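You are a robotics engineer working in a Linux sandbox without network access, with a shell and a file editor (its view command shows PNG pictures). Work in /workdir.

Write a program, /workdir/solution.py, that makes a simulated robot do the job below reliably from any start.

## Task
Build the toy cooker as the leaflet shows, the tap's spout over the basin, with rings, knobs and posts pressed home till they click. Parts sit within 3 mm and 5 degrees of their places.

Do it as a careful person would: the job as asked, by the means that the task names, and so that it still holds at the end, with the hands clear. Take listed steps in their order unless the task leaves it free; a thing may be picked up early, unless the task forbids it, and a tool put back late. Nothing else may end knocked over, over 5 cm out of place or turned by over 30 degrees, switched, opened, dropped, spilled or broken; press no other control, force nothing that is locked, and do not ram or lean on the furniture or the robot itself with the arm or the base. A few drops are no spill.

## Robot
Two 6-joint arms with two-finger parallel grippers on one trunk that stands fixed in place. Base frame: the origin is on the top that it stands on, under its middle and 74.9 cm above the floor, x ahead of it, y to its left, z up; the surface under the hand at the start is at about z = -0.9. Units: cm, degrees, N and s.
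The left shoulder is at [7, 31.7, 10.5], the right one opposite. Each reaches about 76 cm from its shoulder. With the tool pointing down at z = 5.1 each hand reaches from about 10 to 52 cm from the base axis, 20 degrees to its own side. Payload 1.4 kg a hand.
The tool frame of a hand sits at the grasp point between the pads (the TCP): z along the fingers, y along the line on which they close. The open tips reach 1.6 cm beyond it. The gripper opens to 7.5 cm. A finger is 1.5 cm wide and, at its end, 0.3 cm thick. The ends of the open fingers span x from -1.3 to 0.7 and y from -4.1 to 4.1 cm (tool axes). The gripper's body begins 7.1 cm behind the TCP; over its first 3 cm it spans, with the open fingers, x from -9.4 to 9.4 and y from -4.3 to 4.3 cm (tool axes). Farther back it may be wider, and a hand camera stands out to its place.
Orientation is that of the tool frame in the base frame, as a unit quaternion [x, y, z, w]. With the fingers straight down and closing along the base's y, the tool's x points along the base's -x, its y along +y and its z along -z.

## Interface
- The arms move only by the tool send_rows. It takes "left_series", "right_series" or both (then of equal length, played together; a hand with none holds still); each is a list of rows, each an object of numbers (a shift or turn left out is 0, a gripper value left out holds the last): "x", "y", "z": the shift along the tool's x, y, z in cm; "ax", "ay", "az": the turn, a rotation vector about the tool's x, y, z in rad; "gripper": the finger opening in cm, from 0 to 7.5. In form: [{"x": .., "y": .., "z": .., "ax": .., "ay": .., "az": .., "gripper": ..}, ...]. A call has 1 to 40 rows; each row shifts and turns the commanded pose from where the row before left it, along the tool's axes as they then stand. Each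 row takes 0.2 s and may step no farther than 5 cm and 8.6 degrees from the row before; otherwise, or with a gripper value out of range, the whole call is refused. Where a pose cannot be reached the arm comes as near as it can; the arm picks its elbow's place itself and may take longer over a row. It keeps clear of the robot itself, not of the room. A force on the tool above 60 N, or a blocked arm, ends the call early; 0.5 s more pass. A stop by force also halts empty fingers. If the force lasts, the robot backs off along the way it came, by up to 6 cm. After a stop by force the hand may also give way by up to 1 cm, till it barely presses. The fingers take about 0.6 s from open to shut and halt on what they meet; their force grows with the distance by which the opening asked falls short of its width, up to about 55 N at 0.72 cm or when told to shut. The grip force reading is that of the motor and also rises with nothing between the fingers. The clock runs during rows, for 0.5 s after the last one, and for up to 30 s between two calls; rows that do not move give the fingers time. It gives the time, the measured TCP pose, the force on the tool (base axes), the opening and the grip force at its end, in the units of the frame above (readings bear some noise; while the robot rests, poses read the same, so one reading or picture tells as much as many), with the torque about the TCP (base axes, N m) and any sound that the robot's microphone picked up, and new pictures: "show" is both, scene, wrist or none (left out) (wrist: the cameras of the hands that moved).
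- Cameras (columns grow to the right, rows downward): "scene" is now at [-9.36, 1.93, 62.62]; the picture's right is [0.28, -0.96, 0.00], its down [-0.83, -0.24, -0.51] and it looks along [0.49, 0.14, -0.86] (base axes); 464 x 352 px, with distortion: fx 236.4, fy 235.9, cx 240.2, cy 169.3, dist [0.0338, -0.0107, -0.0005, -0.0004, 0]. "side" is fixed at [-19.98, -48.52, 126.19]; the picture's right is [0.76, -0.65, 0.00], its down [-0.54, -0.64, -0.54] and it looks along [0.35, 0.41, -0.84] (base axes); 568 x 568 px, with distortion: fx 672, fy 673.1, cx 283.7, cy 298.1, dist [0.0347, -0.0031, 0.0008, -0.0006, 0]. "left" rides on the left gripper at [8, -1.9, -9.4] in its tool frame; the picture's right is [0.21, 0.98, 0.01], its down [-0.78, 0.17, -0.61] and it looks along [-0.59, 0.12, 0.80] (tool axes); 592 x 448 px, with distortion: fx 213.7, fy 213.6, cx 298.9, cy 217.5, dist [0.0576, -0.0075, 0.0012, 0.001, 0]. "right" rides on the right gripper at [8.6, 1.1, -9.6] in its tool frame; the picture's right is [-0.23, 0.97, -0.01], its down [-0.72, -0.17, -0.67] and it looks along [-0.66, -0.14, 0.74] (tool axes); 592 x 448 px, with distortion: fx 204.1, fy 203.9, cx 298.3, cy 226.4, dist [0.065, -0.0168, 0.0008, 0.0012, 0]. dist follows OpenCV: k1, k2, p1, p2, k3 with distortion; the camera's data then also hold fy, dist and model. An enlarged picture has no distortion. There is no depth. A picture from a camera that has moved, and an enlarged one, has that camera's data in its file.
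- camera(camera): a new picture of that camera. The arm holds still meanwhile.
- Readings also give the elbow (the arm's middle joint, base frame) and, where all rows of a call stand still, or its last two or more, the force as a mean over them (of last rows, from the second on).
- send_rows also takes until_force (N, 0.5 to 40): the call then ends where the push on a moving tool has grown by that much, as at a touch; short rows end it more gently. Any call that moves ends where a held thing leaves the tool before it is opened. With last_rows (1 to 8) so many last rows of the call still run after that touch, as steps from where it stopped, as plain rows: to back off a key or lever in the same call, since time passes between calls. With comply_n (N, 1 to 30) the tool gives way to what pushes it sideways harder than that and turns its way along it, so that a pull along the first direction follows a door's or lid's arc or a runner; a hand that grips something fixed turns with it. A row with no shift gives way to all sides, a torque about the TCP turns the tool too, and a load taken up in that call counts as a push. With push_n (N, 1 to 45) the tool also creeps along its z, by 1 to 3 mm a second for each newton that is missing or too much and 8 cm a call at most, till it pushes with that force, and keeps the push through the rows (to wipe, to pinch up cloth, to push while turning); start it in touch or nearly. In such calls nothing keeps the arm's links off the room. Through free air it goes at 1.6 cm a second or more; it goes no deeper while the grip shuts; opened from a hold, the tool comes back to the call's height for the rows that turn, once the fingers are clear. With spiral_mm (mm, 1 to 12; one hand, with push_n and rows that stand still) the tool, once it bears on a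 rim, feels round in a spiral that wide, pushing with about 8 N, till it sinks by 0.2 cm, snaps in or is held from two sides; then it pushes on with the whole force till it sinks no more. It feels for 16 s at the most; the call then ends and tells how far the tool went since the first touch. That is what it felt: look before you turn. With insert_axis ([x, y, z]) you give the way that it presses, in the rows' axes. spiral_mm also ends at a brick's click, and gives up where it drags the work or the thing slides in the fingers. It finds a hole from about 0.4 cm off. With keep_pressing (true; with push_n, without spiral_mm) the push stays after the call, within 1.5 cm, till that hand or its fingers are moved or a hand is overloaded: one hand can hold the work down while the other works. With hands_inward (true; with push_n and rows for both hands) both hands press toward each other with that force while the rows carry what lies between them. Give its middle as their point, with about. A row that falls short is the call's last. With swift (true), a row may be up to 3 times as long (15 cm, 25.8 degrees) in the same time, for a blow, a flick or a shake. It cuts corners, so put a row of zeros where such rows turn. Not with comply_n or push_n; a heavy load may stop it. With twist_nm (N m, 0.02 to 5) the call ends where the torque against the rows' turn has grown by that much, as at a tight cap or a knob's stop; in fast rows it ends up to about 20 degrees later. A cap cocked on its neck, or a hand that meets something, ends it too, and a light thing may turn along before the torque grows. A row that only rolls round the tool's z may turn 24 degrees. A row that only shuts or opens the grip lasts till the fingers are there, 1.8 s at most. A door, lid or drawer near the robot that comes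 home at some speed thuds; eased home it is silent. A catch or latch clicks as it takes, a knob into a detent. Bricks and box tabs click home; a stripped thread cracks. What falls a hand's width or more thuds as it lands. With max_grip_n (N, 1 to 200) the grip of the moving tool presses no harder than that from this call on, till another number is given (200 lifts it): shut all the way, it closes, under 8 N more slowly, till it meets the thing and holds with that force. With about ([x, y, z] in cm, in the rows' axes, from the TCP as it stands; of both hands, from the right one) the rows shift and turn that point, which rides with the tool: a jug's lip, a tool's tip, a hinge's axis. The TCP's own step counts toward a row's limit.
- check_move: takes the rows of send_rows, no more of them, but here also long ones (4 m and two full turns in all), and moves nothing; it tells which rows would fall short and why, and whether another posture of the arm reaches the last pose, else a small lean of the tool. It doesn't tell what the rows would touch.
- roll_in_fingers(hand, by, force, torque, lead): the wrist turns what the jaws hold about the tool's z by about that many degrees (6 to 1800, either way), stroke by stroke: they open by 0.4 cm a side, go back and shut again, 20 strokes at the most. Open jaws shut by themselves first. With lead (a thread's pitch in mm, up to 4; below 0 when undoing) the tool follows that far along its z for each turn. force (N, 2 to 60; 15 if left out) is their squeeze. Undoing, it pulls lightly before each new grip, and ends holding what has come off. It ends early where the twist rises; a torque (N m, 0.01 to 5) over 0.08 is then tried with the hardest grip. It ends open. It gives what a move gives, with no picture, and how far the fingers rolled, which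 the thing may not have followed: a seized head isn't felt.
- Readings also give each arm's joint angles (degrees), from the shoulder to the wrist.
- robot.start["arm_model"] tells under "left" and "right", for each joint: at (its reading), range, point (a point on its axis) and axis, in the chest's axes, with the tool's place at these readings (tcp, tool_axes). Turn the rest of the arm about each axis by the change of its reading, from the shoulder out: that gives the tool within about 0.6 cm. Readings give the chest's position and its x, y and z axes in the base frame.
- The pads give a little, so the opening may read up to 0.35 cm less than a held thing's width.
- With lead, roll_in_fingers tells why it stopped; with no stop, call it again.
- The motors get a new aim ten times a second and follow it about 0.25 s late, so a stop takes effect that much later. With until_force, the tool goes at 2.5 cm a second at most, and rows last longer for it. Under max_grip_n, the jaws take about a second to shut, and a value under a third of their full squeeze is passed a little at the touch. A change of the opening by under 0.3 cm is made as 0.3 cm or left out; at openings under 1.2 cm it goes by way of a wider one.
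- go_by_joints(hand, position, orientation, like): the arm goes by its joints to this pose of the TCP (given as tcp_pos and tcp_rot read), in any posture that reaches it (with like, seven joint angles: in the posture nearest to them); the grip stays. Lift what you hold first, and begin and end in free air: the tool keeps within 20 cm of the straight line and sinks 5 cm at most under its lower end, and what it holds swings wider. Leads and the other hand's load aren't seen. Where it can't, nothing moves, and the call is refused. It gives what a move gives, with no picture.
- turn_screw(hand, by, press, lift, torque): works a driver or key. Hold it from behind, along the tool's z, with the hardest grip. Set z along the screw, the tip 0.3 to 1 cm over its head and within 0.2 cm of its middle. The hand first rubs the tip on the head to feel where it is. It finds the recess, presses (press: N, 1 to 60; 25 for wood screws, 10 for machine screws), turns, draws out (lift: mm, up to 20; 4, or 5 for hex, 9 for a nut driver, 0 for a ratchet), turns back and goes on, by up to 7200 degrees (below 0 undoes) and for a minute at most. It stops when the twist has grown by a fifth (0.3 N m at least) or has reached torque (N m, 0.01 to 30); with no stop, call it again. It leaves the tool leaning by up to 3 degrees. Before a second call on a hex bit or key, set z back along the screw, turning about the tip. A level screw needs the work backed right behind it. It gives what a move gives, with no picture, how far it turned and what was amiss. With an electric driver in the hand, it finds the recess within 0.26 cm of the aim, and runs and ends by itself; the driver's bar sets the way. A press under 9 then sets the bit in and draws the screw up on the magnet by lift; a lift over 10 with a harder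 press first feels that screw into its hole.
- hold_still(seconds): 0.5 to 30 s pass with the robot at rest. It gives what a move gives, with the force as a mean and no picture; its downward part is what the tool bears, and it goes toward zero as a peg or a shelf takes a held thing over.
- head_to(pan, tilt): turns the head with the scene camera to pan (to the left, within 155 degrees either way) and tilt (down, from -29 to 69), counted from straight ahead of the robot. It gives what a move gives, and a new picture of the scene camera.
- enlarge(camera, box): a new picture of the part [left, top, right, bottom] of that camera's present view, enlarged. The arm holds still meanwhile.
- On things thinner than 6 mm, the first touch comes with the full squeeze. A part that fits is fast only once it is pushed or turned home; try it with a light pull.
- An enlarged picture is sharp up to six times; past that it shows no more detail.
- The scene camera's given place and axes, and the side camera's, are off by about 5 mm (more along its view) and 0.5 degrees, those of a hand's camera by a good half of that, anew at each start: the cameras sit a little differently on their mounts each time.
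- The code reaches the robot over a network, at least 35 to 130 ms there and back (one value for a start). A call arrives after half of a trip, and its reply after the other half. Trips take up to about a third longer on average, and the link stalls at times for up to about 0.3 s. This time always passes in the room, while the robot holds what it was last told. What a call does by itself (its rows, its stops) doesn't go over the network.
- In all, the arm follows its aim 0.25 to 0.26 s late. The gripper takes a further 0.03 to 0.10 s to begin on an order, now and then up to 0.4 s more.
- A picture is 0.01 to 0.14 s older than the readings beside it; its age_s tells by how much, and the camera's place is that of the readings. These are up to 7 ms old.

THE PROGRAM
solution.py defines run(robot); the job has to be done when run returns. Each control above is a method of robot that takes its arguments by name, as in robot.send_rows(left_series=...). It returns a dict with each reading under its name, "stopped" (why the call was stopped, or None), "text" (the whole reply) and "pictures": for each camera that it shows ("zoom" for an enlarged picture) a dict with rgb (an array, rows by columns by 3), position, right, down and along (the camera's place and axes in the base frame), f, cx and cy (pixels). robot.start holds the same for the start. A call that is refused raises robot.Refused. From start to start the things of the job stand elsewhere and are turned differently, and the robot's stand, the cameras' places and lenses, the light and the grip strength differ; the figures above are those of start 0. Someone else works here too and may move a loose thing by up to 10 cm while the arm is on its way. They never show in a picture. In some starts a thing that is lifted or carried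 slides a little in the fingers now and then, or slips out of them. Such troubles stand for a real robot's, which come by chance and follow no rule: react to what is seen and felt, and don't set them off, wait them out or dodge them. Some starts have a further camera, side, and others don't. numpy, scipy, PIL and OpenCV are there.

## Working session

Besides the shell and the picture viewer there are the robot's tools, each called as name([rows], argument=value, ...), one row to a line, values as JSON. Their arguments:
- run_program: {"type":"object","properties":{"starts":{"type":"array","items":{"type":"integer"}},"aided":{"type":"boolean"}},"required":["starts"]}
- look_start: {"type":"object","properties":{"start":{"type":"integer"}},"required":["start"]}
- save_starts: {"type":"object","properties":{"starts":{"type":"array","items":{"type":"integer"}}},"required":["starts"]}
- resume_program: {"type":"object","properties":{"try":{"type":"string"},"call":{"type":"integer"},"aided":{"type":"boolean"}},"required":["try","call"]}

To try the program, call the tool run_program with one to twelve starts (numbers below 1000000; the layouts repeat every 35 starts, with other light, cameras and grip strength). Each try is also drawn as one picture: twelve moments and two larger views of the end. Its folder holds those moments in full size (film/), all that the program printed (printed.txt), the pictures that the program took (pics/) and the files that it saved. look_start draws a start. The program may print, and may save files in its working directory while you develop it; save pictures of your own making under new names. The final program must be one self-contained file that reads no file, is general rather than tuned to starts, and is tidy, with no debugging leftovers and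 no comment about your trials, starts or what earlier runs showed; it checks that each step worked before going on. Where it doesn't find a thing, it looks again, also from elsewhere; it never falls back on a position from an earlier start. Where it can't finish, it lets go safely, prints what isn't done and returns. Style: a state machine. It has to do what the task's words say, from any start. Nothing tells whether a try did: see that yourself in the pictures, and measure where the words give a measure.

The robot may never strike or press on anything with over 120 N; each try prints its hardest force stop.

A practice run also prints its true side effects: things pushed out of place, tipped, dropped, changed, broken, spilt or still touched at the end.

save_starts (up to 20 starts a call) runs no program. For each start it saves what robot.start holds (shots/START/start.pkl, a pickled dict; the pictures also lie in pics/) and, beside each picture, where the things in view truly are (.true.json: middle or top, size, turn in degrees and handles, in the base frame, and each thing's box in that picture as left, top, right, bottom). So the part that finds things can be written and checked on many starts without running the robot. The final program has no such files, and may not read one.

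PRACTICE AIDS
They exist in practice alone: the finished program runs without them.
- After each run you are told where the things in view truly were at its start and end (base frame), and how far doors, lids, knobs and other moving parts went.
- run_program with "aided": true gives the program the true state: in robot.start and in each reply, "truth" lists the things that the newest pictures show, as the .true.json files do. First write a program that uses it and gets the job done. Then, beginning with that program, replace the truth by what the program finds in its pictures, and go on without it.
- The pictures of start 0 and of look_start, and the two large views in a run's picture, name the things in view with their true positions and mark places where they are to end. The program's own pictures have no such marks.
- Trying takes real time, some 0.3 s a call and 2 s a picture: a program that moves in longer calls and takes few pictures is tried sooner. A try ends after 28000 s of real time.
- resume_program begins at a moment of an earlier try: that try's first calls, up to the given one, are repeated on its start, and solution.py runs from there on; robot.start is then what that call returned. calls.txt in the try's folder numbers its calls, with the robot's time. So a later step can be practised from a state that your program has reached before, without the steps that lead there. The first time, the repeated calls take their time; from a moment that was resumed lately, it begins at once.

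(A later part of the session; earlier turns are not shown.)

```bash
cd /workdir && cat src/c_vision.py src/d_arm.py
```

```text
# ---------------------------------------------------------------- pictures

class Lens:
    def __init__(self, data):
        self.focal = np.array([data["f"], data.get("fy", data["f"])])
        self.centre = np.array([data["cx"], data["cy"]]) - 0.5
        self.warp = np.array(data.get("dist", np.zeros(5)), float)
        self.size = np.array(data["rgb"].shape[1::-1])

    def project(self, points):
        """The pixels of points that are given in the camera's frame."""
        u = points[..., :2] / np.maximum(points[..., 2:], 0.3)
        if self.warp.any():
            k1, k2, p1, p2 = self.warp[:4]
            r2 = np.minimum(u[..., :1] ** 2 + u[..., 1:] ** 2, 3.5)
            u = u * (1 + r2 * (k1 + r2 * k2) + 2 * np.clip(u @ [[p2], [p1]], -0.01, 0.01)) + r2 * (p2, p1)
        return u * self.focal + self.centre

    def holds(self, pixels, border=3):
        return ((pixels > border) & (pixels < self.size - 1 - border)).all(-1)


def given_pose(data):
    u, _, v = np.linalg.svd(np.array([data["right"], data["down"], data["along"]]).T)
    pose = shift(*data["position"])
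    pose[:3, :3] = u @ v
    return pose


def hidden(points, eye, solids, slack=0.04):
    """Which points lie behind one of the convex solids."""
    out = np.zeros(len(points), bool)
    for planes in solids:
        height = points @ planes[:, :3].T + planes[:, 3] + slack
        climb = (eye - points) @ planes[:, :3].T + 1e-9
        share = -height / climb
        out |= np.where(climb < 0, share, 0).max(1).clip(0) < np.where(climb > 0, share, 1).min(1).clip(None, 1)
    return out


def behind_balls(points, centres, radii):
    """Which points, seen from the origin, lie behind one of the balls."""
    along = (unit(points) @ centres.T).clip(0, length(points)[:, None])
    return (length(unit(points)[:, None] * along[..., None] - centres) < radii).any(1)


def lookup(image, pixels):
    """The values at the nearest pixels; zero beyond the border."""
    columns, rows = np.moveaxis((pixels + 1.5).clip(0, np.add(image.shape[:-3:-1], -1)).astype(int), -1, 0)
    return image[..., rows, columns]


class Picture(Lens):
    """One picture; pose is that of its camera as far as it is known, and the robot's bulk is in the camera's frame."""

    def __init__(self, data, pose, hulls, balls):
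        super().__init__(data)
        self.rgb, self.pose, self.hulls, self.balls = data["rgb"], pose, hulls, balls
        self.given = given_pose(data)
        self.solids = [ConvexHull(hull).equations for hull in hulls]
        self.maps = {}

    def pixels(self, points):
        return self.project(carry(inverse(self.pose), points))

    def behind_robot(self, points):
        """Which points, given in the camera's frame, the robot hides."""
        return behind_balls(points, self.balls[:, :3], self.balls[:, 3]) | hidden(points, np.zeros(3), self.solids)

    def covered(self, things, grow=0.0):
        """Which pixels show the robot or one of the things."""
        out, view = np.zeros(self.size[::-1], np.uint8), inverse(self.pose)
        shapes = self.hulls + [carry(view @ thing.pose, middle + (half + grow) * CUBE)
                               for thing in things for middle, half in thing.kind.boxes]
        for centre, radius in zip(self.balls[:, :3], self.balls[:, 3]):
            shapes.append(centre + halo(centre) * (radius + grow))
        for corners in shapes:
            if corners[:, 2].min() > 1:
                cv2.fillConvexPoly(out, cv2.convexHull(np.round(self.project(corners)).astype(np.int32)), 1)
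        return out > 0

    def colour(self, name):
        """How much each pixel has that colour, from 0 to 1, with a blank border for lookup."""
        if "table" not in self.maps:
            red, green, blue = np.log(cv2.GaussianBlur(self.rgb, (0, 0), 0.7) + np.float32(10)).transpose(2, 0, 1)
            a, b, v = red - green, blue - green, (red + green + blue) / 3
            greens = ((a < -0.07) & (b < -0.04) & (b > -0.5) & (v > 3.8))[::3, ::3]
            usual = [np.median(np.append(m[::3, ::3][greens], [typical] * 200))
                     for m, typical in ((a, -0.22), (b, -0.22), (v, 4.7))]
            da, db, dv = a - usual[0], b - usual[1], v - usual[2]
            table = ramp(np.hypot(da, db / 1.4), 0.12, 0.07) * ramp(dv, -0.85, -0.6) * ramp(dv, 0.5, 0.35)
            pale = ramp(a, 0.24, 0.14) * ramp(b, -0.36, -0.26) * ramp(b, 0.16, 0.08)
            self.maps.update({key: np.pad(value.astype(np.float32), 1) for key, value in dict(
                table=table, red=ramp(a, 0.38, 0.62), blue=ramp(b - a, 0.25, 0.45) * ramp(b, 0.04, 0.16),
                wood=ramp(a, -0.03, 0.04) * ramp(a, 0.6, 0.45) * ramp(a - b, 0.12, 0.3),
                striped=np.maximum(ramp(a, 0.12, 0.4), 0.8 * ramp(dv, -0.5, -0.8)),
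                grey=pale * ramp(da, 0.04, 0.12) * ramp(dv, -0.6, -0.3),
                metal=pale * np.maximum(ramp(da, 0.03, 0.12), ramp(abs(dv), 0.3, 0.6)),
                teal=ramp(a, -0.03, -0.1) * ramp(db - da, 0.04, 0.09) * ramp(dv, -0.25, -0.05)).items()})
        return self.maps[name]

    def edges(self, level):
        """The strength of edges across eight directions in the picture halved that many times."""
        if level not in self.maps:
            image = self.rgb.astype(np.float32)
            for _ in range(level):
                image = cv2.pyrDown(image)
            image = cv2.GaussianBlur(image, (0, 0), 1.1)
            dx, dy = (cv2.Sobel(image, cv2.CV_32F, *d) / (image.mean(2, keepdims=True) + 40) for d in ((1, 0), (0, 1)))
            xx, xy, yy = ((p * q).sum(2) for p, q in ((dx, dx), (dx, dy), (dy, dy)))
            across = np.array([np.sqrt(abs(np.cos(a) ** 2 * xx + np.sin(2 * a) * xy + np.sin(a) ** 2 * yy))
                               for a in np.arange(8) * np.pi / 8], np.float32)
            sharp = np.maximum(across - np.roll(across, 4, 0), 0)
            self.maps[level] = np.pad(sharp / (sharp + 0.3), ((0, 0), (1, 1), (1, 1)))
        return self.maps[level]

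    def seek(self, pixels, normals, reach):
        """How far the next edge lies along each normal, and how clear and square to it that is, from 0 to 1."""
        if "light" not in self.maps:
            self.maps["light"] = cv2.GaussianBlur((self.rgb / np.float32(255)) ** 2.2, (0, 0), 0.7)
        steps = np.arange(-int(reach.max()) - 2, int(reach.max()) + 3)
        lines = [(pixels + aside * normals[:, ::-1] * (1, -1))[:, None] + steps[:, None] * normals[:, None]
                 for aside in (-2, 0, 2)]
        lines = np.array([cv2.remap(self.maps["light"], line.astype(np.float32), None, cv2.INTER_CUBIC,
                                    borderMode=cv2.BORDER_REPLICATE) for line in lines]).clip(0)
        rises = lines[:, :, 2:] - lines[:, :, :-2]
        slope, shade = length(rises.mean(0)), lines.mean(0) ** 0.45
        before, at, after = slope[:, :-2], slope[:, 1:-1], slope[:, 2:]
        skew = length(lines[0] - lines[2])[:, 2:-2] / (2 * at + 1e-6)
        contrast = length(shade[:, 3:-1] - shade[:, 1:-3]) / (shade[:, 2:-2].mean(2) + 0.16)
        contrast = np.minimum(contrast, 0.25) * ramp(skew, 0.65, 0.25)
        near = np.exp(-(steps[2:-2] / reach[:, None]) ** 2) * (abs(steps[2:-2]) <= reach[:, None])
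        merit = np.where((at >= before) & (at > after), contrast * near, 0)
        best = np.arange(len(pixels)), merit.argmax(1)
        fine = (before - after)[best] / np.minimum(2 * (before - 2 * at + after)[best], -1e-9)
        return steps[2:-2][best[1]] + fine.clip(-0.5, 0.5), ramp(contrast[best], 0.025, 0.11) * (merit[best] > 0)


def halo(toward, count=12):
    """Unit vectors all round a line of sight."""
    first = unit(np.cross(toward, (0.13, 0.99, 0.01)))[..., None, :]
    angles = np.arange(count)[:, None] * 2 * np.pi / count
    return np.cos(angles) * first + np.sin(angles) * np.cross(unit(toward)[..., None, :], first)


def colour_match(picture, kind, seen, colours=None):
    """How well the colours on and round a part suit it at the poses seen[...] in the camera's frame."""
    colours, middle = picture.colour(kind.colour) if colours is None else colours, carry(seen, kind.middle[None])
    inside = lookup(colours, picture.project(carry(seen, kind.skin))).mean(-1)
    around = middle + 1.1 * kind.radius * halo(middle[..., 0, :]) if kind.radius < 6 else carry(seen, kind.skirt)
    return inside - lookup(colours, picture.project(around)).sum(-1) / max(around.shape[-2], 1)


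# ---------------------------------------------------------------- fitting outlines to pictures

class Play:
    """How things or cameras may be off together: the spreads of shifts along, and turns about, a frame's axes."""

    def __init__(self, members, frame, shifts, degrees):
        self.members, self.frame = members, frame
        self.spreads = np.r_[np.broadcast_to(shifts, 3), np.broadcast_to(degrees, 3) * DEG]


class Fit:
    """Moves things and cameras within their plays till the things' outlines lie on the edges in the pictures."""

    def __init__(self, pictures, things, plays, others=()):
        self.pictures, self.things, self.plays = pictures, things, plays
        self.others = things + [thing for thing in others if thing not in things]
        self.start = {member: member.pose for member in pictures + things + sum((p.members for p in plays), [])}
        self.free = np.concatenate([play.spreads for play in plays]) > 0
        self.values = np.zeros(len(self.free))          # in units of the spreads
        self.knowledge, self.matches = None, {}

    def pose_of(self, member, values):
        pose = self.start[member]
        for i, play in list(enumerate(self.plays))[::-1]:
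            if member in play.members:
                pose = play.frame @ twist(values[..., 6 * i:6 * i + 6] * play.spreads) @ inverse(play.frame) @ pose
        return np.broadcast_to(pose, values.shape[:-1] + (4, 4))

    def seen(self, picture, thing, values):
        return inverse(self.pose_of(picture, values)) @ self.pose_of(thing, values)

    def adopt(self, values):
        self.values = values
        for member in self.start:
            member.pose = np.array(self.pose_of(member, values))

    def undo(self):
        """Puts everything back, and gives the values that it had been fitted to."""
        values = self.values
        self.adopt(0 * values)
        return values

    def sights(self, things, most):
        """For each picture and thing, the points of its outline in view and the edge's normals in the picture."""
        for picture, thing in itertools.product(self.pictures, things):
            seen = inverse(picture.pose) @ thing.pose
            points, directions = thing.kind.outline(inverse(seen)[:3, 3])
            there = carry(seen, points)
            pixels = picture.project(there)
            along = picture.project(carry(seen, points + 0.01 * directions)) - pixels
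            keep = np.flatnonzero(picture.holds(pixels) & (there[:, 2] > 2)
                                  & (length(along) * there[:, 2] > 0.002 * picture.focal[0]))
            keep = keep[~picture.behind_robot(there[keep])]
            for other in self.others:
                view = inverse(other.pose) @ picture.pose
                if length(other.middle - thing.middle) < other.kind.radius + thing.kind.radius + 15:
                    keep = keep[~hidden(carry(view, there[keep]), view[:3, 3], other.kind.solids)]
            keep = keep[::len(keep) // most + 1]
            if len(keep) > 3:
                yield picture, thing, points[keep], unit(along[keep, ::-1] * (1, -1))

    def search(self, things, rounds=8, count=400):
        """Tries poses at random, ever closer round the best ones."""
        moved = np.repeat([any(m in things + self.pictures for m in play.members) for play in self.plays], 6)
        spread, mean = np.diag(1.0 * (self.free & moved)), self.values
        for i in range(rounds):
            self.adopt(mean)
            trials = mean + RANDOM.normal(size=(count * (2 if i == 0 else 1), len(mean))) @ spread
            scores = -(trials ** 2).sum(1) / 2
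            sights = list(self.sights(things, 130))
            for picture, thing, points, normals in sights:
                seen = self.seen(picture, thing, trials)
                pixels = picture.project(carry(seen, points))
                scatter = np.median(length(pixels[:40] - pixels[:40].mean(0)))
                across = np.ptp(np.median(pixels[:40], 0), axis=0).max()
                level = int(np.clip(np.log2(min(scatter / 2.5, across / 14) + 1e-3), 0, 3))
                edges = picture.edges(level)
                ways = np.round(np.arctan2(normals[:, 1], normals[:, 0]) * 8 / np.pi).astype(int) % 8
                columns, rows = (pixels / 2 ** level + 1.5).clip(0, np.add(edges.shape[:0:-1], -1)).astype(int).T
                match = edges[ways[:, None], rows, columns].mean(0)
                match += 0.5 * colour_match(picture, thing.kind, seen)
                scores += 90 * match * min(len(points) / 40, 1) / len(sights) ** 0.5
            best = trials[np.argsort(-scores)[:count // 16]]
            weights = np.linspace(1, 0.1, len(best))
            mean = weights @ best / weights.sum()
            variances, axes = np.linalg.eigh(0.85 * np.cov(best.T) + 0.15 * spread.T @ spread)
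            spread = (axes * np.sqrt(variances.clip(0))).T
        self.adopt(mean)
        return self

    def polish(self, reach=0.25, rounds=6):
        """Draws each outline to the edges that lie within reach (cm) of it."""
        nudges = np.vstack([0 * self.values, 1e-3 * np.eye(len(self.values))])
        for i in range(rounds):
            if i % 3 == 0:
                sights = list(self.sights(self.things, 400))
            rows, misses, weights, owners = [np.zeros((0, len(self.values)))], [[]], [[]], []
            for picture, thing, points, normals in sights:
                there = carry(self.seen(picture, thing, self.values + nudges), points)
                pixels, per_cm = picture.project(there), picture.focal[0] / there[0, :, 2]
                offsets, clear = picture.seek(pixels[0], normals, np.clip(reach * 0.7 ** i * per_cm, 2, 14))
                noise = np.hypot(0.6, 0.025 * per_cm)
                rows.append(((pixels[1:] - pixels[0]) * normals).sum(-1).T * 1e3 / noise[:, None])
                misses.append(offsets / noise)
                weights.append(clear)
                owners += [thing] * len(points)
            rows, misses, weights = np.vstack(rows), np.concatenate(misses), np.concatenate(weights)
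            step = 0 * self.values
            for slack in np.array([3, 2, 1.3, 1]) * max(2 * 0.7 ** i, 0.8):
                trust = weights / (1 + ((misses - rows @ step) / slack) ** 2) ** 2
                self.knowledge = 0.4 * rows.T @ (trust[:, None] * rows)
                pull = 0.4 * rows.T @ (trust * misses) - self.values
                step = np.linalg.solve(self.knowledge + np.eye(len(step)), pull)
            self.adopt(self.values + step)
< truncated lines 270-296 >
...half in ROBOT_BOXES[:6]]
        balls = [np.c_[carry(view, MAST_BALLS[:, :3]), MAST_BALLS[:, 3]]]
        for arm in self.room.arms:
            centres, radii = arm.balls(arm.q[None], arm.opening)
            balls.append(np.c_[carry(view, centres[0]), radii + 0.3][-7 if arm is self else 0:])
            hulls += [carry(inverse(self.mount) if arm is self else view @ arm.tool, hull)
                      for hull in hand_hulls(arm.opening)]
        return Picture(data, pose, hulls, np.vstack(balls))

    def look(self):
        return self.develop(self.robot.camera(camera=self.name)["pictures"][self.name])

    def zoom(self, points, margin):
        """An enlarged picture of these points with a margin (cm) round them."""
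        there = carry(inverse(self.pose), points)
        there = there[there[:, 2] > min(2, there[:, 2].max() - 1)]
        pixels = self.lens.project(there[:, None] + margin * halo(there)).reshape(-1, 2).clip(0, self.lens.size)
        size = np.clip(np.ptp(pixels, axis=0), self.lens.size[0] / 7, self.lens.size)
        low = np.clip((pixels.min(0) + pixels.max(0) - size) / 2, 0, self.lens.size - size)
        reply = self.robot.enlarge(camera=self.name, box=[int(v) for v in (*low, *(low + size))])
        return self.develop(reply["pictures"]["zoom"])


class Head(Camera):
    def __init__(self, robot, room):
        super().__init__(robot, room, "scene")
        self.base, self.given = np.eye(4), given_pose(robot.start["pictures"]["scene"])

    @property
    def pose(self):
        return self.true_pose(self.given, self.slack)

    def true_pose(self, given, _slack):
        return self.base @ given @ twist(self.mount_error)

    def turn_to(self, pan, tilt):
        data = self.robot.head_to(pan=float(pan), tilt=float(tilt))["pictures"]["scene"]
        self.given = given_pose(data)
        return self.develop(data)

    def look_round(self, pans=(50, -50, 5)):
        return [self.turn_to(pan, 56) for pan in pans]

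    @staticmethod
    def angles_for(point, aside):
        """The pan and tilt, in degrees, that look past a point by that much."""
        x, y, z = point - NECK
        return (np.degrees([np.arctan2(y, x), np.arctan2(-z, np.hypot(x, y))]) + aside).clip((-150, 0), (150, 68))

    def zoom(self, points, margin):
        """Turns first if the points are out of view, or show better past the arms from another angle."""
        angles = self.angles_for(points.mean(0), grid((0, 15, -15, 30, -30, 45, -45, 60, -60), (0, 15)))
        poses = [self.pose, *shift(*NECK) @ turn(Z, angles[:, 0] * DEG) @ turn(Y, angles[:, 1] * DEG) @ NECK_TO_EYE]
        centres, radii = (np.concatenate(column, -2 + i) for i, column in
                          enumerate(zip(*[arm.balls(arm.q[None], arm.opening) for arm in self.room.arms])))
        shares = []
        for view in inverse(np.array(poses)):
            there = carry(view, points)
            shares.append((self.lens.holds(self.lens.project(there), 6 + 3 * margin)
                           & ~behind_balls(there, carry(view, centres[0]), radii + 1)).mean())
        if max(shares) > shares[0] + 0.1:
            self.turn_to(*angles[np.argmax(shares) - 1])
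        return super().zoom(points, margin)


class Arm(Camera):
    """An arm with its hand and camera. Poses and joint angles are the true ones unless they are called read or given."""

    def __init__(self, robot, room, side):
        super().__init__(robot, room, side)
        self.side = side
        self.load = self.grasp = self.grip = self.held_at = None        # what it holds, how, where, and at what opening
        self.base = self.given_base = shift(*ARM_BASES[side])
        self.offsets, self.sag, self.backlash, self.read_q = np.zeros(6), SAG, BACKLASH, np.zeros(6)
        self.read(robot.start)
        self.command = self.read_q                      # the posture of the commanded pose
        self.aim, self.lead = self.q, np.zeros(6)       # the posture wanted, and by how much the command leads it
        self.given_mount = inverse(tool_at(self.base, self.read_q)) @ given_pose(robot.start["pictures"][side])
        self.hand, self.clicks = hand_balls(self.given_mount[:3, 3]), 0

    # -- where it is

    def read(self, reply):
        pose = shift(*reply[self.side + "_tcp_pos"])
        pose[:3, :3] = Rotation.from_quat(reply[self.side + "_tcp_rot"]).as_matrix()
        read_q = joints_for(self.given_base, pose)
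        self.slack = np.clip(self.slack - (read_q - self.read_q) / (self.backlash + 1e-6), -1, 1)
        self.read_q, self.opening, self.reply = read_q, reply[self.side + "_grip_width"], reply

    def as_true(self, read_q, slack=0):
        return read_q + self.offsets + self.sag * own_weight(read_q) + self.backlash * slack

    def as_read(self, q):
        guess = 2 * q - self.as_true(q)
        return guess + q - self.as_true(guess)

    @property
    def q(self):
        return self.as_true(self.read_q, self.slack)

    @property
    def tool(self):
        return tool_at(self.base, self.q)

    @property
    def target(self):
        return tool_at(self.base, self.aim)

    @property
    def stowed(self):
        return abs(self.aim - STOWED).max() < 8 * DEG

    @property
    def force(self):
        return np.array(self.reply[self.side + "_contact_force"])

    @property
    def mount(self):
        return self.given_mount @ twist(self.mount_error)

    @property
    def pose(self):
        return self.tool @ self.mount

    def true_pose(self, given, slack):
        read_q = joints_for(self.given_base, given @ inverse(self.given_mount))
        return tool_at(self.base, self.as_true(read_q, slack)) @ self.mount

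    def limits(self, margin=0.0):
        return JOINT_LOW + self.offsets + margin, JOINT_HIGH + self.offsets - margin

    def open_hand(self, opening):
        """The centres of the hand's balls in the tool frame, for one or many openings."""
        return self.hand[:, :3] + np.multiply.outer(np.multiply.outer(opening / 2, self.hand[:, 4]), (0, 1, 0))

    def balls(self, q, opening, loaded=False):
        """Centres and radii of balls that cover the hand, what it holds, and the links, in postures q[n, 6]."""
        frames = links(self.base, q)
        groups = [(frames[-1], self.open_hand(opening), self.hand[:, 3])]
        if loaded and self.load:
            groups.append((frames[-1] @ self.grip, self.load.kind.balls[:, :3], self.load.kind.balls[:, 3]))
        groups += [(frames[link], balls[:, :3], balls[:, 3]) for link, balls in LINK_BALLS.items()]
        return (np.concatenate([carry(frame, centres) for frame, centres, _ in groups], 1),
                np.concatenate([radii for _, _, radii in groups]))

    def fits(self, kind):
        """Which grasps keep all of the hand but its pads clear of the part."""
        room = box_distance(carry(kind.grasps, self.open_hand(kind.widths + 1.6)), kind.boxes) - self.hand[:, 3]
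        return (room > np.where(self.hand[:, 4] == 0, 0.6, 0.1)).all(1)

    def way_up(self, tool, height):
        """Postures that lift the fingertips straight up from a pose; the hand tips where the wrist needs it."""
        way, tilt, (low, high) = [joints_for(self.base, tool)], 0.0, self.limits(1.5 * DEG)
        hinge = shift(*(tool @ shift(z=FINGER_TIP))[:3, 3]) @ turn(Z, way[0][0])
        for z in np.arange(0.5, height + 0.01, 0.5):
            tilts = tilt + np.array([0, 0.5, -0.5, 1, -1, 1.5, -1.5, 2, -2, 3, -3, 5, -5, 8, -8]) * DEG
            q = np.nan_to_num(joints_for(self.base, shift(z=z) @ hinge @ turn(Y, tilts) @ inverse(hinge) @ tool))
            good = np.flatnonzero(((q > low) & (q < high)).all(1) & (q[:, 2] > 25 * DEG))
            if len(good) == 0:
                break
            tilt = tilts[good[0]]
            way.append(q[good[0]])
        return np.array(way)

    # -- moving it

    def call(self, rows, **options):
        self.read(self.robot.send_rows(**{self.side + "_series": rows}, **options))
        self.clicks += any(word in str(self.reply.get("heard")) for word in ("snap", "click"))
        if self.load:
            self.load.pose = self.tool @ self.grip

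    def pick_up(self, thing, grasp, grip):
        self.load, self.grasp, self.grip, self.held_at, thing.place = thing, grasp, grip, self.opening, "hand"

    @property
    def has_lost_load(self):
        return self.load is not None and self.opening < max(self.held_at - 0.8, self.held_at / 2)

    def send(self, commands):
        """Takes the commanded pose through these read postures, one a row."""
        commands = np.vstack([self.command, commands])
        poses = tool_at(self.given_base, commands)
        self.call([dict(zip(("x", "y", "z", "ax", "ay", "az"), map(float, step)))
                   for step in untwist(inverse(poses[:-1]) @ poses[1:])])
        self.command = commands[-1]
        if self.reply["stopped"] or self.has_lost_load:
            passed = np.linspace(commands[:-1], commands[1:], 9).reshape(-1, 6)
            reset = "is now the measured" in self.reply["text"]
            self.command = self.read_q if reset else passed[length(passed - self.read_q).argmin()]
            self.aim, self.lead = self.as_true(self.command), np.zeros(6)
            raise Trouble(self.reply["stopped"] or f"the {self.load.kind.name} has slipped out of the fingers")

    def follow(self, way, pace, lead=None):
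        """Moves the aim along a line of postures, easing in and out, by at most that pace (cm a row)."""
        if not np.isfinite(way).all():
            raise Trouble(f"out of the {self.side} arm's reach")
        leads = np.linspace(self.lead, self.lead if lead is None else lead, len(way) + 1)[1:]
        line = np.vstack([self.command, np.clip(self.as_read(way) + leads, JOINT_LOW, JOINT_HIGH)])
        poses = tool_at(self.given_base, line)
        distances, angles = gap(poses[:-1], poses[1:])
        gone = np.r_[0, np.cumsum(np.max([distances, 34 * angles, 28 * abs(np.diff(line, axis=0)).max(1)], 0) + 1e-6)]
        calls = int(gone[-1] / pace / 36) + 1
        count = int(min(gone[-1] / pace / calls + 4, 2 * gone[-1] / pace + 2))
        speeds = np.minimum(np.minimum(np.arange(count), np.arange(count)[::-1]) + 1, 4)
        for call in range(calls):
            along = gone[-1] * (call + np.cumsum(speeds) / speeds.sum()) / calls
            self.send(np.transpose([np.interp(along, gone, joint) for joint in line.T]))
        self.aim, self.lead = way[-1], leads[-1]

    def swing(self, way):
        self.follow(way[1:], 2.6 if self.load else 4.0, np.zeros(6))

    def travel(self, q, margin=2.5):
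        """Goes to a posture by a way that keeps clear of everything."""
        if not np.isfinite(q).all():
            raise Trouble(f"out of the {self.side} arm's reach")
        if abs(q - self.aim).max() > 0.5 * DEG:
            for way in self.room.path(self, q, margin):
                self.swing(way)

    def hover(self, tool, height=10.0):
        """Travels to a place above a pose where the hand is well clear of everything."""
        way = self.way_up(tool, height)
        room = self.room.clearances(self, np.nan_to_num(way), self.opening, loaded=True)[0]
        self.travel(way[(np.minimum(room, 3) - 0.01 * abs(np.arange(len(way)) - 3)).argmax()])

    def descend(self, tool):
        """Comes down on a pose from above."""
        self.follow(self.way_up(tool, self.target[2, 3] - tool[2, 3])[::-1], 1.0)

    def rise(self, height):
        self.follow(self.way_up(self.target, height), 1.5)

    def slide(self, tool, pace=1.0):
        """Takes the tool straight to a pose."""
        self.follow(joints_for(self.base, blend(self.target, tool, np.linspace(0, 1, 13)[1:])), pace)

    def lean(self, lead, pace=1.0):
        """Changes by how much the command leads the aim."""
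        self.follow(np.tile(self.aim, (12, 1)), pace, lead)

    def settle(self, within, tries):
        """Makes up for what the soft joints lag behind."""
        for _ in range(tries):
            distance, angle = gap(self.tool, self.target)
            if distance + 3 * angle > within:
                self.lean(np.clip(self.lead + self.aim - self.q, -4 * DEG, 4 * DEG))

    def stray(self):
        """The change of posture that would undo what the tool has turned and gone sideways from its aim."""
        return joints_for(self.base, shift(z=self.tool[2, 3] - self.target[2, 3]) @ self.target) - self.q

    def step_down(self, depth):
        self.follow(joints_for(self.base, shift(z=-depth) @ self.target)[None], 0.6, self.lead + 0.8 * self.stray())

    @property
    def held_up(self):
        """By how much something keeps the tool above its aim."""
        return self.tool[2, 3] - self.target[2, 3]

    def bear_down(self, point, most):
        """Leads the soft joints so that they press straight down at a point, harder and harder, till a click."""
        clicks = self.clicks
        for force in np.arange(most % 6 + 6, most + 1, 6):
            more = np.clip(self.force + (0, 0, -force), (-3, -3, -9), 3) * (0.4, 0.4, 1)
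            lead = self.lead + joint_torques(links(self.base, self.q), point, more) / STIFFNESS
            if self.clicks > clicks or length(self.as_read(self.aim) + lead - self.read_q) > 21 * DEG:
                break
            self.lean(lead, 0.6)
            note("  push", force, self.force, self.reply[self.side + "_moment"], self.clicks - clicks, "%.1f" % (length(lead) / DEG))  #D

    def haul(self, tools, lift):
        """Drags a heavy thing through these poses, bearing some of its weight (N); the joints' lag is made up for."""
        self.lean(self.lead + joint_torques(links(self.base, self.q), self.tool[:3, 3], (0, 0, lift)) / STIFFNESS, 0.6)
        for q in joints_for(self.base, tools):
            lead = self.lead + 0.7 * (self.aim - self.q)
            if length(q + lead - self.q) > 23 * DEG:
                break
            self.follow(np.linspace(self.aim, q, 4)[1:], 0.8, lead)
            note("  haul", untwist(inverse(self.target) @ self.tool) / np.repeat((1, DEG), 3), "%.1f" % (length(lead) / DEG), self.opening, self.force)  #D

    def relax(self):
        """Takes the place where the tool has got to as its aim, so that it pushes no more."""
        for _ in range(2):
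            self.follow(np.linspace(self.aim, self.q, 12), 1.5, np.zeros(6))

    def set_jaws(self, opening, force=200):
        self.call([{"gripper": float(np.clip(opening, 0, WIDEST))}, {"x": 0.0}], max_grip_n=force)

    def resync(self):
        """Makes sure, in free air, that the robot has the commanded pose where this program thinks it is."""
        pose = tool_at(self.given_base, self.command)
        self.read(self.robot.go_by_joints(hand=self.side, position=pose[:3, 3].tolist(),
                                          orientation=Rotation.from_matrix(pose[:3, :3]).as_quat().tolist(),
                                          like=list(self.reply[self.side + "_joint angles"])))
```

```bash
cd /workdir && sed -n 8,48p src/b_parts.py; echo ......; sed -n 268,280p src/c_vision.py; sed -n 1,20p src/d_arm.py
```

```text
TAP = dict(tenon=1.14, sunk=1.6, collar=1.7, neck=0.72, column=0.66, high=4.8, arm=3.99, out=3.3, pipe=0.43,
           nozzle=2.62, bend=0.62)
RING = dict(high=1.5, radius=2.7, first=0.645, pitch=0.342, fillet=0.07)
KNOB = dict(high=2.0, radius=1.4, dot=0.5, fillet=0.46)
POST = dict(long=2.4, wide=1.8, shoulder=12.7, high=14.3, pin=0.5, groove=0.665, sunk=2.2)
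BOARD = dict(long=22.1, thick=0.6, high=10.4)
PLANK = dict(long=27.0, wide=4.0, high=1.6, hole=0.62)
REST = dict(long=25.0, wide=9.0, high=2.2, floor=0.6, post_x=8.5, post_y=-2.2, board_y=2.4)
LEAFLET = dict(long=42.0, deep=19.3, high=26.5)

# The leaflet's steps in their order: the kind of part, and its place from the middle of the block's top.
STEPS = (("basin", (7.0, -0.6, -BASIN["sunk"])),
         ("tap", (7.0, 4.0, 0)),
         ("ring", (-8.8, 0.3, 0)), ("ring", (-2.0, 0.3, 0)),
         ("red knob", (-8.8, -6.0, 0)), ("red knob", (-2.0, -6.0, 0)), ("blue knob", (7.0, -6.0, 0)),
         ("post", (-11.8, 6.9, -POST["sunk"])), ("post", (11.8, 6.9, -POST["sunk"])),
         ("board", (0, 6.9, 0)),
         ("plank", (0, 6.9, POST["shoulder"] - POST["sunk"])))


class Kind:
    """What all parts of one kind share: the outline that cameras see, the bulk, and the ways to hold them.

    The methods take the lengths of the nominal toy and store them multiplied by its scale.
    """

    def __init__(self, name, colour, scale, folds=1, entry=0.0, drop=0.0, clicks=False, squeeze=200):
        self.name, self.colour, self.scale, self.clicks = name, colour, scale, clicks
        self.entry = entry * scale                      # how far the part goes in from the first touch
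        self.drop = drop * scale                        # how far above its seat it may be let go
        self.squeeze = squeeze                          # the hardest grip that it gets, in N
        self.round = folds > 4
        self.twins = turn(Z, np.arange(folds) * 2 * np.pi / folds)
        self.marks, self.tubes, self.boxes, self.solids = [], [], [], []
        self.grasps, self.settles, self.widths, self.costs, self.lies = [], [], [], [], []
        self.skirt = np.zeros((0, 3))                   # points beside a large thing that do not have its colour

    def line(self, a, b, count):
        a, b = np.array(a) * self.scale, np.array(b) * self.scale
        self.marks += [(a + (b - a) * (i + 1) / (count + 1), unit(b - a)) for i in range(count)]

......
                step = np.linalg.solve(self.knowledge + np.eye(len(step)), pull)
            self.adopt(self.values + step)
        met = weights * np.exp(-(misses - rows @ step) ** 2 / 2)
        self.matches = {thing: met[[owner is thing for owner in owners]] for thing in self.things}
        return self

    def quality(self, thing):
        """The share of a thing's outline in view that lies on edges; small where little of it shows."""
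        return self.matches[thing].sum() / (len(self.matches[thing]) + 8)

    def colour(self, thing):
        return max(colour_match(picture, thing.kind, inverse(picture.pose) @ thing.pose) for picture in self.pictures)


# ---------------------------------------------------------------- the head and the arms

class Camera:
    """What the head and the hands share; both tell the true pose of their camera from the one that is given."""

    def __init__(self, robot, room, name):
        self.robot, self.room, self.name = robot, room, name
        self.lens = Lens(robot.start["pictures"][name])
        self.mount_error = np.zeros(6)
        self.slack = np.zeros(6)                        # where each joint lies in its backlash, from -1 to 1

    def develop(self, data):
        pose = self.true_pose(given_pose(data), self.slack)
        view = inverse(pose)
        hulls = [carry(view, np.add(middle, half * CUBE)) for middle, half in ROBOT_BOXES[:6]]
        balls = [np.c_[carry(view, MAST_BALLS[:, :3]), MAST_BALLS[:, 3]]]
        for arm in self.room.arms:
            centres, radii = arm.balls(arm.q[None], arm.opening)
```

```bash
cd /workdir && cat src/e_plan.py
```

```text
# ---------------------------------------------------------------- room and planning

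class Thing:
    """One object of the toy; place is "table", "rest", "socket", "hand" or "home"."""

    def __init__(self, kind, pose, place="table"):
        self.kind, self.pose, self.place = kind, pose, place
        self.clicked, self.origin = False, None         # origin is the spot from which it was last taken
        self.shunned = Counter()                        # how often each arm and grasp has failed with it

    @property
    def corners(self):
        return carry(self.pose, self.kind.corners)

    @property
    def middle(self):
        return carry(self.pose, self.kind.middle[None])[0]


def box_distance(points, boxes):
    out = np.full(points.shape[:-1], np.inf)
    for middle, half in boxes:
        beyond = abs(points - middle) - half
        out = np.minimum(out, length(np.maximum(beyond, 0)) + np.minimum(beyond.max(-1), 0))
    return out


class Room:
    """Everything that an arm must keep clear of."""
    CORNER, CELLS = np.array([-40.0, -100.0, 0.0]), (135, 200, 40)      # the 1 cm grid of the fixed things
    FAR = 12.0

    def __init__(self):
        self.table, self.arms, self.edges = -0.4, [], np.zeros((0, 3))
        self.things, self.missing = [], []              # the things whose places are known, and groups of the others
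        self.set_clutter(np.zeros(self.CELLS[:2]))

    def other(self, arm):
        return self.arms[arm is self.arms[0]]

    def named(self, name):
        return [thing for thing in self.things if thing.kind.name == name]

    def at(self, *places):
        return [thing for thing in self.things if thing.place in places]

    @property
    def block(self):
        if not self.named("block"):
            raise Trouble("the block is not to be seen")
        return self.named("block")[0]

    def group(self, thing):
        """A thing on the table with the parts that stand in it."""
        return [thing] + self.at(*{"block": ("home", "socket"), "rest": ("rest",)}.get(thing.kind.name, ()))

    def lose(self, group):
        self.things = [thing for thing in self.things if thing not in group]
        self.missing.append(group)

    @staticmethod
    def lift_for(thing):
        """How far a part has to go straight up to come free."""
        return {"table": 2.0, "rest": 2.2, "socket": thing.kind.entry + 1}[thing.place]

    def set_clutter(self, heights):
        """Takes the height of whatever else stands on each cell of the table."""
        self.heights = heights  #D
        free = np.arange(self.CELLS[2]) + 1 > heights[:, :, None]
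        self.clutter = np.full(self.CELLS, self.FAR, np.float32)
        if not free.all():
            self.clutter[:] = np.minimum(ndimage.distance_transform_edt(free) - 0.5, self.FAR)

    def inset(self, points):
        """How far points lie inside the table's edges."""
        return np.min(-(points[..., :2] @ self.edges[:, :2].T + self.edges[:, 2]), -1, initial=99)

    def distance(self, points, skip=()):
        out = np.minimum(points[..., 2] - self.table, self.FAR)
        cells = np.moveaxis(points - self.CORNER - (0, 0, self.table), -1, 0)
        out = np.minimum(out, ndimage.map_coordinates(self.clutter, cells, order=1, mode="nearest"))
        for edge in self.edges[self.edges[:, 0] > 0.4]:                 # a wall may rise from any edge ahead
            out = np.minimum(out, -(points[..., :2] @ edge[:2] + edge[2]))
        for thing in self.things:
            if thing.place != "hand" and thing not in skip:
                near = length(points - thing.middle) < thing.kind.radius + self.FAR
                out[near] = np.minimum(out[near], box_distance(carry(inverse(thing.pose), points[near]),
                                                               thing.kind.boxes))
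        return out

    def clearances(self, arm, q, opening, skip=(), loaded=False):
        """The room that an arm has in the postures q[n, 6] from things, the trunk, itself and the other arm."""
        centres, radii = arm.balls(q, opening, loaded)
        things = self.distance(centres, skip) - radii
        things[:, :4] += 0.45                                           # the fingertips work close to things
        trunk = np.full(things.shape, self.FAR)
        trunk[:, :-9] = box_distance(centres[:, :-9], ROBOT_BOXES[:4])
        close = length(centres[..., :2] - (-8, 0)) < 24
        trunk[close] = np.minimum(trunk[close], box_distance(centres[close], ROBOT_BOXES[4:]))
        own = length(centres[:, 8:-9:2, None] - centres[:, None, -4:]) - radii[8:-9:2, None] - radii[-4:] + 1
        wrist = centres[:, -11, :2] - arm.base[:2, 3]                   # must stay ahead of the first joint's axis
        ahead = wrist[:, 0] * np.cos(q[:, 0]) + wrist[:, 1] * np.sin(q[:, 0])
        other = self.other(arm)
        there, sizes = other.balls(other.q[None], WIDEST)
        apart = [(length(centres[:, ::2] - centre) - radii[::2]).min(1) - size - 3
                 for centre, size in zip(there[0, sizes > 2], sizes[sizes > 2])]
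        return np.array([things.min(1), (trunk - radii).min(1), own.min((1, 2)), 4 * (ahead - 6), np.min(apart, 0)])

    def clearance(self, arm, q, opening, skip=(), loaded=False):
        return self.clearances(arm, q, opening, skip, loaded).min(0)

    def path(self, arm, goal, margin=2.5):
        """Free lines of postures that lead from the arm's own to the goal, with the hand as low as may be."""
        ends = np.array([arm.aim, goal])
        room = self.clearances(arm, ends, arm.opening, loaded=True)[:, None] - 0.15
        tips = tool_at(arm.base, ends)[:, :3, 3]

        def free(q):
            away = length(tool_at(arm.base, q)[:, None, :3, 3] - tips)
            needed = np.minimum(margin, (room + 0.15 * away).min(2))
            return all((self.clearances(arm, q[i::3], arm.opening, loaded=True) >= needed[:, i::3]).all()
                       for i in range(3))

        def line(a, b):
            return np.linspace(a, b, int(abs(b - a).max() / (2 * DEG)) + 12)

        straight, (low, high) = tool_at(arm.base, line(*ends)), arm.limits(0.5 * DEG)
        shares = np.linspace(0, 1, len(straight))
        for hump in (0, 2, 4, 7, 10, 14, 19):
            heights = tips[0, 2] + shares * (tips[1, 2] - tips[0, 2]) + hump * (1 - (2 * shares - 1) ** 8)
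            q = np.clip(joints_for(arm.base, shift(z=(heights - straight[:, 2, 3]).clip(0)) @ straight),
                        np.minimum(low, ends.min(0)), np.maximum(high, ends.max(0)))
            if (abs(np.diff([ends[0], *q, goal], axis=0)) < 12 * DEG).all() and free(q):
                return [q]
        for attempt in range(250):
            share = 0.07 * attempt if attempt < 12 else RANDOM.uniform(0, 0.7, (2, 1))
            vias = ends + share * (STOWED - ends) * (0, 1, 1, 1, 0, 0)
            vias += (attempt >= 12) * RANDOM.normal(0, (0.25, 0.15, 0.2, 0.3, 0.2, 0.4), (2, 6))
            way = [ends[0], *np.clip(vias, low, high), goal]
            if all(free(line(a, b)) for a, b in zip(way, way[1:])):
                for i in (2, 1):
                    if free(line(way[i - 1], way[i + 1])):
                        del way[i]
                return [line(a, b) for a, b in zip(way, way[1:])]
        raise Trouble(f"no free way for the {arm.side} arm")


Spot = namedtuple("Spot", "pose place lift")
Move = namedtuple("Move", "arm grasp source target")
Table = namedtuple("Table", "spot costs poses")


def jaw_room(kind, grasp, taking):
    """The opening of the jaws before they take a part, or after they let it go."""
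    return np.minimum(kind.widths[grasp] + (2.4 if taking else 1.0), WIDEST)


def seat(kind, block_pose, place):
    return Spot(block_pose @ shift(*np.array(place) * kind.scale), "home", kind.entry + 1.1)


def reach_costs(arm, q):
    """A cost for each posture that grows near the joints' ends and with a stretched arm; inf if it is out."""
    q, (low, high) = np.nan_to_num(q), arm.limits()
    spare = np.minimum(q - low, high - q).min(-1)
    costs = 1.5 * ramp(spare, 12 * DEG, 0) ** 2 + ramp(q[..., 2], 65 * DEG, 35 * DEG) + 0.12 * q[..., 5] ** 2
    return np.where((spare > 2.5 * DEG) & (q[..., 2] > 33 * DEG), costs + 0.3 * q[..., 4] ** 2, np.inf)


def allot(parts, goals, way):
    """Shares like parts out among their goals; gives the part for the first goal and its way (the cost first)."""
    ways = {(part, i): way(part, goal) for part in parts for i, goal in enumerate(goals[:len(parts)])}
    order = min(itertools.permutations(parts),
                key=lambda order: sum(min(ways[part, i][0], 30 if i else 99) for i, part in enumerate(order)))
    return order[0], ways[order[0], 0]


class Planner:
    """Chooses arms and grasps, and places to put a part down between two grasps."""

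    def __init__(self, room):
        self.room = room

    def posture_costs(self, arm, tools, opening, skip=()):
        """A cost for each tool pose that grows near the joints' ends and near obstacles; inf if it is out."""
        q = joints_for(arm.base, tools)
        costs = reach_costs(arm, q)
        ok = np.isfinite(costs)
        if ok.any():
            room = self.room.clearance(arm, q[ok], np.broadcast_to(opening, ok.shape)[ok], skip)
            costs[ok] += np.where(room > 0.35, 1.2 * ramp(room, 1.8, 0.6) + 3 * ramp(room, 0.65, 0.35), np.inf)
        return costs

    def table(self, thing, spot, taking):
        """For each arm and grasp the cost of working at a spot, and the twin of the spot's pose that gives it."""
        kind, costs, poses = thing.kind, [], []
        twins, grasps = spot.pose @ kind.twins, np.arange(len(kind.grasps))
        tools = twins[:, None] @ kind.grasps
        low = shift(z=kind.drop * (spot.place == "home")) @ tools
        opening = np.broadcast_to(jaw_room(kind, grasps, taking), tools.shape[:2])
        for arm in self.room.arms:
            cost = np.where(arm.fits(kind) & (tools[..., 2, 2] < 0.1), 0.0, np.inf)
            for stage in (shift(z=spot.lift + 0.5) @ tools, low, low @ shift(z=-4), shift(z=spot.lift / 2) @ low):
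                left = np.isfinite(cost)
                cost[left] = np.maximum(cost[left], self.posture_costs(arm, stage[left], opening[left], [thing]))
            costs.append(cost.min(0))
            poses.append(twins[cost.argmin(0)])
        return Table(spot, np.array(costs), np.array(poses))

    def best_move(self, thing, source, target):
        costs = source.costs + target.costs[:, thing.kind.settles] + thing.kind.costs
        for (arm, grasp), count in thing.shunned.items():
            costs[self.room.arms.index(arm), grasp] += 1.5 * count
        arm, grasp = np.unravel_index(costs.argmin(), costs.shape)
        return costs[arm, grasp], Move(self.room.arms[arm], grasp, source.poses[arm, grasp],
                                       target.spot._replace(pose=target.poses[arm, grasp]))

    def table_spots(self, thing, count, keep_off=()):
        """Ways to put a part down on free places of the table that lie well within reach."""
        room, kind = self.room, thing.kind
        points = grid(np.arange(11, 56, 3), np.arange(-57, 66, 3), [room.table + 1.0])
        around = points[:, None] + grid(*[np.linspace(-1, 1, 7) * (kind.radius + 1.5)] * 2, [0])
        space = np.minimum(room.distance(around, [thing]), box_distance(around, ROBOT_BOXES))
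        for other in keep_off:
            space = np.minimum(space, box_distance(carry(inverse(other.pose), around), other.kind.boxes) - 2)
        reach = np.array([length(points[:, :2] - base[:2]) for base in ARM_BASES.values()])
        costs = (abs(reach - 32).max(0) / 12 + ramp(reach.min(0), 26, 16) * 4 + length(points - thing.middle) / 25
                 - room.distance(points + (0, 0, 6), [thing]))
        costs[(space.min(1) < 0.95) | (room.inset(points) < kind.radius + 6)] = np.inf
        spots = []
        for _ in range(count):
            if np.isfinite(costs).any():
                point = points[costs.argmin()]
                costs[length(points - point) < 11] = np.inf
                for lie in kind.lies:
                    if kind.round or lie[2, :3] @ thing.pose[2, :3] > 0.9:
                        yaws = [0] if kind.round and abs(lie[2, 2]) > 0.9 else np.arange(0, 360, 30) * DEG
                        spots += [Spot(shift(*point[:2], room.table) @ turn(Z, yaw) @ lie, "table", 2.0)
                                  for yaw in yaws[:len(yaws) // (1 if kind.round else len(kind.twins))]]
        return spots

    def taking(self, thing):
        if thing.place == "hand":
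            costs = np.full((2, len(thing.kind.grasps)), np.inf)
            for arm, row in zip(self.room.arms, costs):
                if arm.load is thing:
                    row[arm.grasp] = 0
            return Table(None, costs, np.tile(thing.pose, costs.shape + (1, 1)))
        return self.table(thing, Spot(thing.pose, thing.place, self.room.lift_for(thing)), True)

    def route(self, thing, goal):
        """The cost and the first move of the best way to bring a part to its goal; the cost is inf without one.

        On the way the part may be put down on the table, and the tap in its socket turned the wrong way.
        """
        start, end = self.taking(thing), self.table(thing, goal, False)
        best = self.best_move(thing, start, end)
        if best[0] > 7 and thing.place != "rest" and np.isfinite(start.costs).any() and np.isfinite(end.costs).any():
            lying = [self.table(thing, spot, True) for spot in self.table_spots(thing, 6 * (thing.place == "table"))]
            halts = [self.table(thing, goal._replace(pose=goal.pose @ turn(Z, angle * DEG), place="socket"), False)
                     for angle in (90, 180, 270) if thing.kind.name == "tap"]
            halts = [halt for halt in halts if max(gap(halt.spot.pose, thing.pose)) > 0.7]
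            onward = [(0, end)] + [(self.best_move(thing, halt, end)[0] + 3, halt) for halt in halts]
            for table in lying + halts:
                cost, move = self.best_move(thing, start, table)
                cost += 3 + min(more + self.best_move(thing, table, to)[0] for more, to in onward)
                if cost < best[0]:
                    best = cost, move
        return best

    def way_aside(self, thing, keep_off):
        """The cost and the move that put a part down clear of other things."""
        start = self.taking(thing)
        return min((self.best_move(thing, start, self.table(thing, spot, True))
                    for spot in self.table_spots(thing, 5, keep_off)), key=lambda way: way[0], default=(np.inf, None))

    def pressing(self, arm, thing):
        """The pose in which shut fingers best touch the top of a part; None if there is none."""
        top = shift(*(thing.pose @ shift(z=thing.kind.corners[:, 2].max()))[:3, 3])
        swings, tilts = grid(np.arange(0, 360, 15), np.arange(0, 51, 10)).T * DEG
        tools = top @ turn(Z, swings) @ turn(Y, -tilts) @ POINTING_DOWN @ shift(-0.6 * (tilts > 0), 0, -FINGER_TIP)
        costs = 2 * tilts + np.maximum(*[self.posture_costs(arm, shift(z=z) @ tools, 0.0, [thing]) for z in (2, -1)])
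        return tools[costs.argmin()] if np.isfinite(costs).any() else None

    def lookouts(self, arm, points, reach, count):
        """Postures well clear of everything, the places of the hand's camera in them, and which points it sees."""
        q = RANDOM.uniform(*arm.limits(6 * DEG), (count, 6))
        toward = points[RANDOM.integers(len(points), size=count)] - ARM_BASES[arm.side]
        q[:, 0] = np.arctan2(toward[:, 1], toward[:, 0]) + RANDOM.uniform(-0.9, 0.9, count)
        q[:, 1:3] = RANDOM.uniform((-25 * DEG, 45 * DEG), (65 * DEG, 150 * DEG), (count, 2))
        q[:, 4] *= 0.6
        tools = tool_at(arm.base, q)
        q = q[(tools[:, 2, 2] < -0.35) & (tools[:, 2, 3] > 9) & (abs(q[:, 0]) < 110 * DEG)]
        eyes = tool_at(arm.base, q) @ arm.mount
        there, away = carry(inverse(eyes), points), eyes[:, None, :3, 3] - points
        seen = (arm.lens.holds(arm.lens.project(there), 15) & (there[..., 1] < 0.15 * there[..., 2])
                & (length(away) < reach) & (away[..., 2] > 0.38 * length(away)))
        keep = np.argsort(-seen.sum(1))[:1500]
        keep = keep[self.room.clearance(arm, q[keep], WIDEST) > 6]
        return q[keep], eyes[keep, :3, 3], seen[keep]

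    # -- where the block should stand

    def open_step(self, steps):
        """The loose parts and the free seats of the kind that the first of these steps is about."""
        loose = [thing for thing in self.room.named(steps[0][0]) if thing.place != "home"]
        return loose, [seat(loose[0].kind, self.room.block.pose, place) for name, place in steps
                       if loose and name == steps[0][0]]

    def rough_route(self, thing, goal):
        """A quick guess at the cost of a route."""
        start, end = self.taking(thing), self.table(thing, goal, False)
        relayed = np.inf if thing.place == "rest" else (end.costs + thing.kind.costs).min() + start.costs.min() + 3
        return min(self.best_move(thing, start, end)[0], relayed), end

    def building_cost(self, block, pose, steps, aside=()):
        """How hard the remaining steps would be with the block at this pose; 30 counts for one out of reach."""
        before = [(thing, thing.pose, thing.place) for thing in self.room.things]
        total, block.pose = 0, pose
        for i, (name, _) in enumerate(steps):
            loose, goals = self.open_step(steps[i:])
            if loose:
                thing, (cost, end) = allot(loose, goals, self.rough_route)
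                cost = (end.costs + thing.kind.costs).min() + 3 if thing in aside else cost
                total += min(cost * (2 if name in ("post", "board", "plank") else 1), 30)
                thing.pose, thing.place = goals[0].pose, "home"
        for thing, old_pose, old_place in before:
            thing.pose, thing.place = old_pose, old_place
        return total

    def rough_costs(self, poses, steps):
        """A quick guess of building_cost for many poses, from the reach for the high parts alone."""
        total = np.zeros(len(poses))
        for name, place in steps:
            for thing in [t for t in self.room.things if t.kind.name == name and t.place == "rest"][:1]:
                kind, start, best = thing.kind, self.taking(thing), np.full(len(poses), 15.0)
                goal = seat(kind, np.eye(4), place)
                for arm, costs in zip(self.room.arms, start.costs + kind.costs):
                    easy = np.argsort(costs)[:min(40, np.isfinite(costs).sum())]
                    tools = (shift(z=goal.lift + 0.5) @ goal.pose @ kind.twins)[:, None] @ kind.grasps[easy]
                    cost = costs[easy] + reach_costs(arm, joints_for(arm.base, poses[:, None, None] @ tools))
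                    best = np.minimum(best, cost.min((1, 2), initial=np.inf))
                total += 2 * best
        return total

    def drag(self, block, pose):
        """The cost, arm and grasp to slide the block to a pose, and the loose parts that lie in its way."""
        room, kind = self.room, block.kind
        way = blend(block.pose, pose, np.linspace(0, 1, 7))
        light = [t for t in room.things if t.place == "table" and t.kind.entry]
        rim = carry(way, kind.points[kind.points[:, 2] == 0][:120:2] - (0, 0, 3))
        space = np.minimum(room.distance(rim, light + [block]), box_distance(rim, ROBOT_BOXES)).min(1)
        if (space < np.minimum(2.3, space[0] - 0.2 + 0.5 * np.arange(7))).any() or room.inset(rim).min() < 2:
            return np.inf, None, None, []
        aside = []
        for thing in light:
            space = box_distance(carry(inverse(way) @ thing.pose, thing.kind.balls[:, :3]), kind.boxes[:1]).min(1)
            if (space < np.minimum(3.5, space[0] - 0.2 + 0.5 * np.arange(7))).any():
                aside.append(thing)
        if not all(np.isfinite(self.taking(thing).costs).any() for thing in aside):
            return np.inf, None, None, []
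        tools = np.concatenate([way[::2], shift(z=4) @ way[::6]])[:, None] @ kind.grasps
        costs = np.array([self.posture_costs(arm, tools, WIDEST, [block] + aside).max(0) + kind.costs
                          for arm in room.arms])
        arm, grasp = np.unravel_index(costs.argmin(), costs.shape)
        return costs.min() + 3 * len(aside), room.arms[arm], grasp, aside

    def better_stand(self, block, steps):
        """A pose to which it pays to slide the block, or None if it stands well enough."""
        now = self.building_cost(block, block.pose, steps)
        moves = grid(np.arange(-16, 13, 4), np.arange(-16, 17, 4), np.arange(-75, 76, 15))
        poses = shift(moves[:, 0], moves[:, 1]) @ block.pose @ turn(Z, moves[:, 2] * DEG)
        effort = 6 + 0.25 * length(moves[:, :2]) + 0.05 * abs(moves[:, 2])
        best, tried = (now, None), 0
        if now > 42:
            order = effort + self.rough_costs(poses, steps)
            for i in np.argsort(order):
                if tried < (5 if best[0] < 60 else 16) and np.isfinite(order[i]):
                    cost, _, _, aside = self.drag(block, poses[i])
                    if np.isfinite(cost):
                        tried += 1
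                        order[length((moves - moves[i]) / (4, 4, 15)) < 1.8] = np.inf
                        cost += effort[i] + self.building_cost(block, poses[i], steps, aside)
                        if cost < best[0]:
                            best = cost, poses[i]
        return best[1]
```

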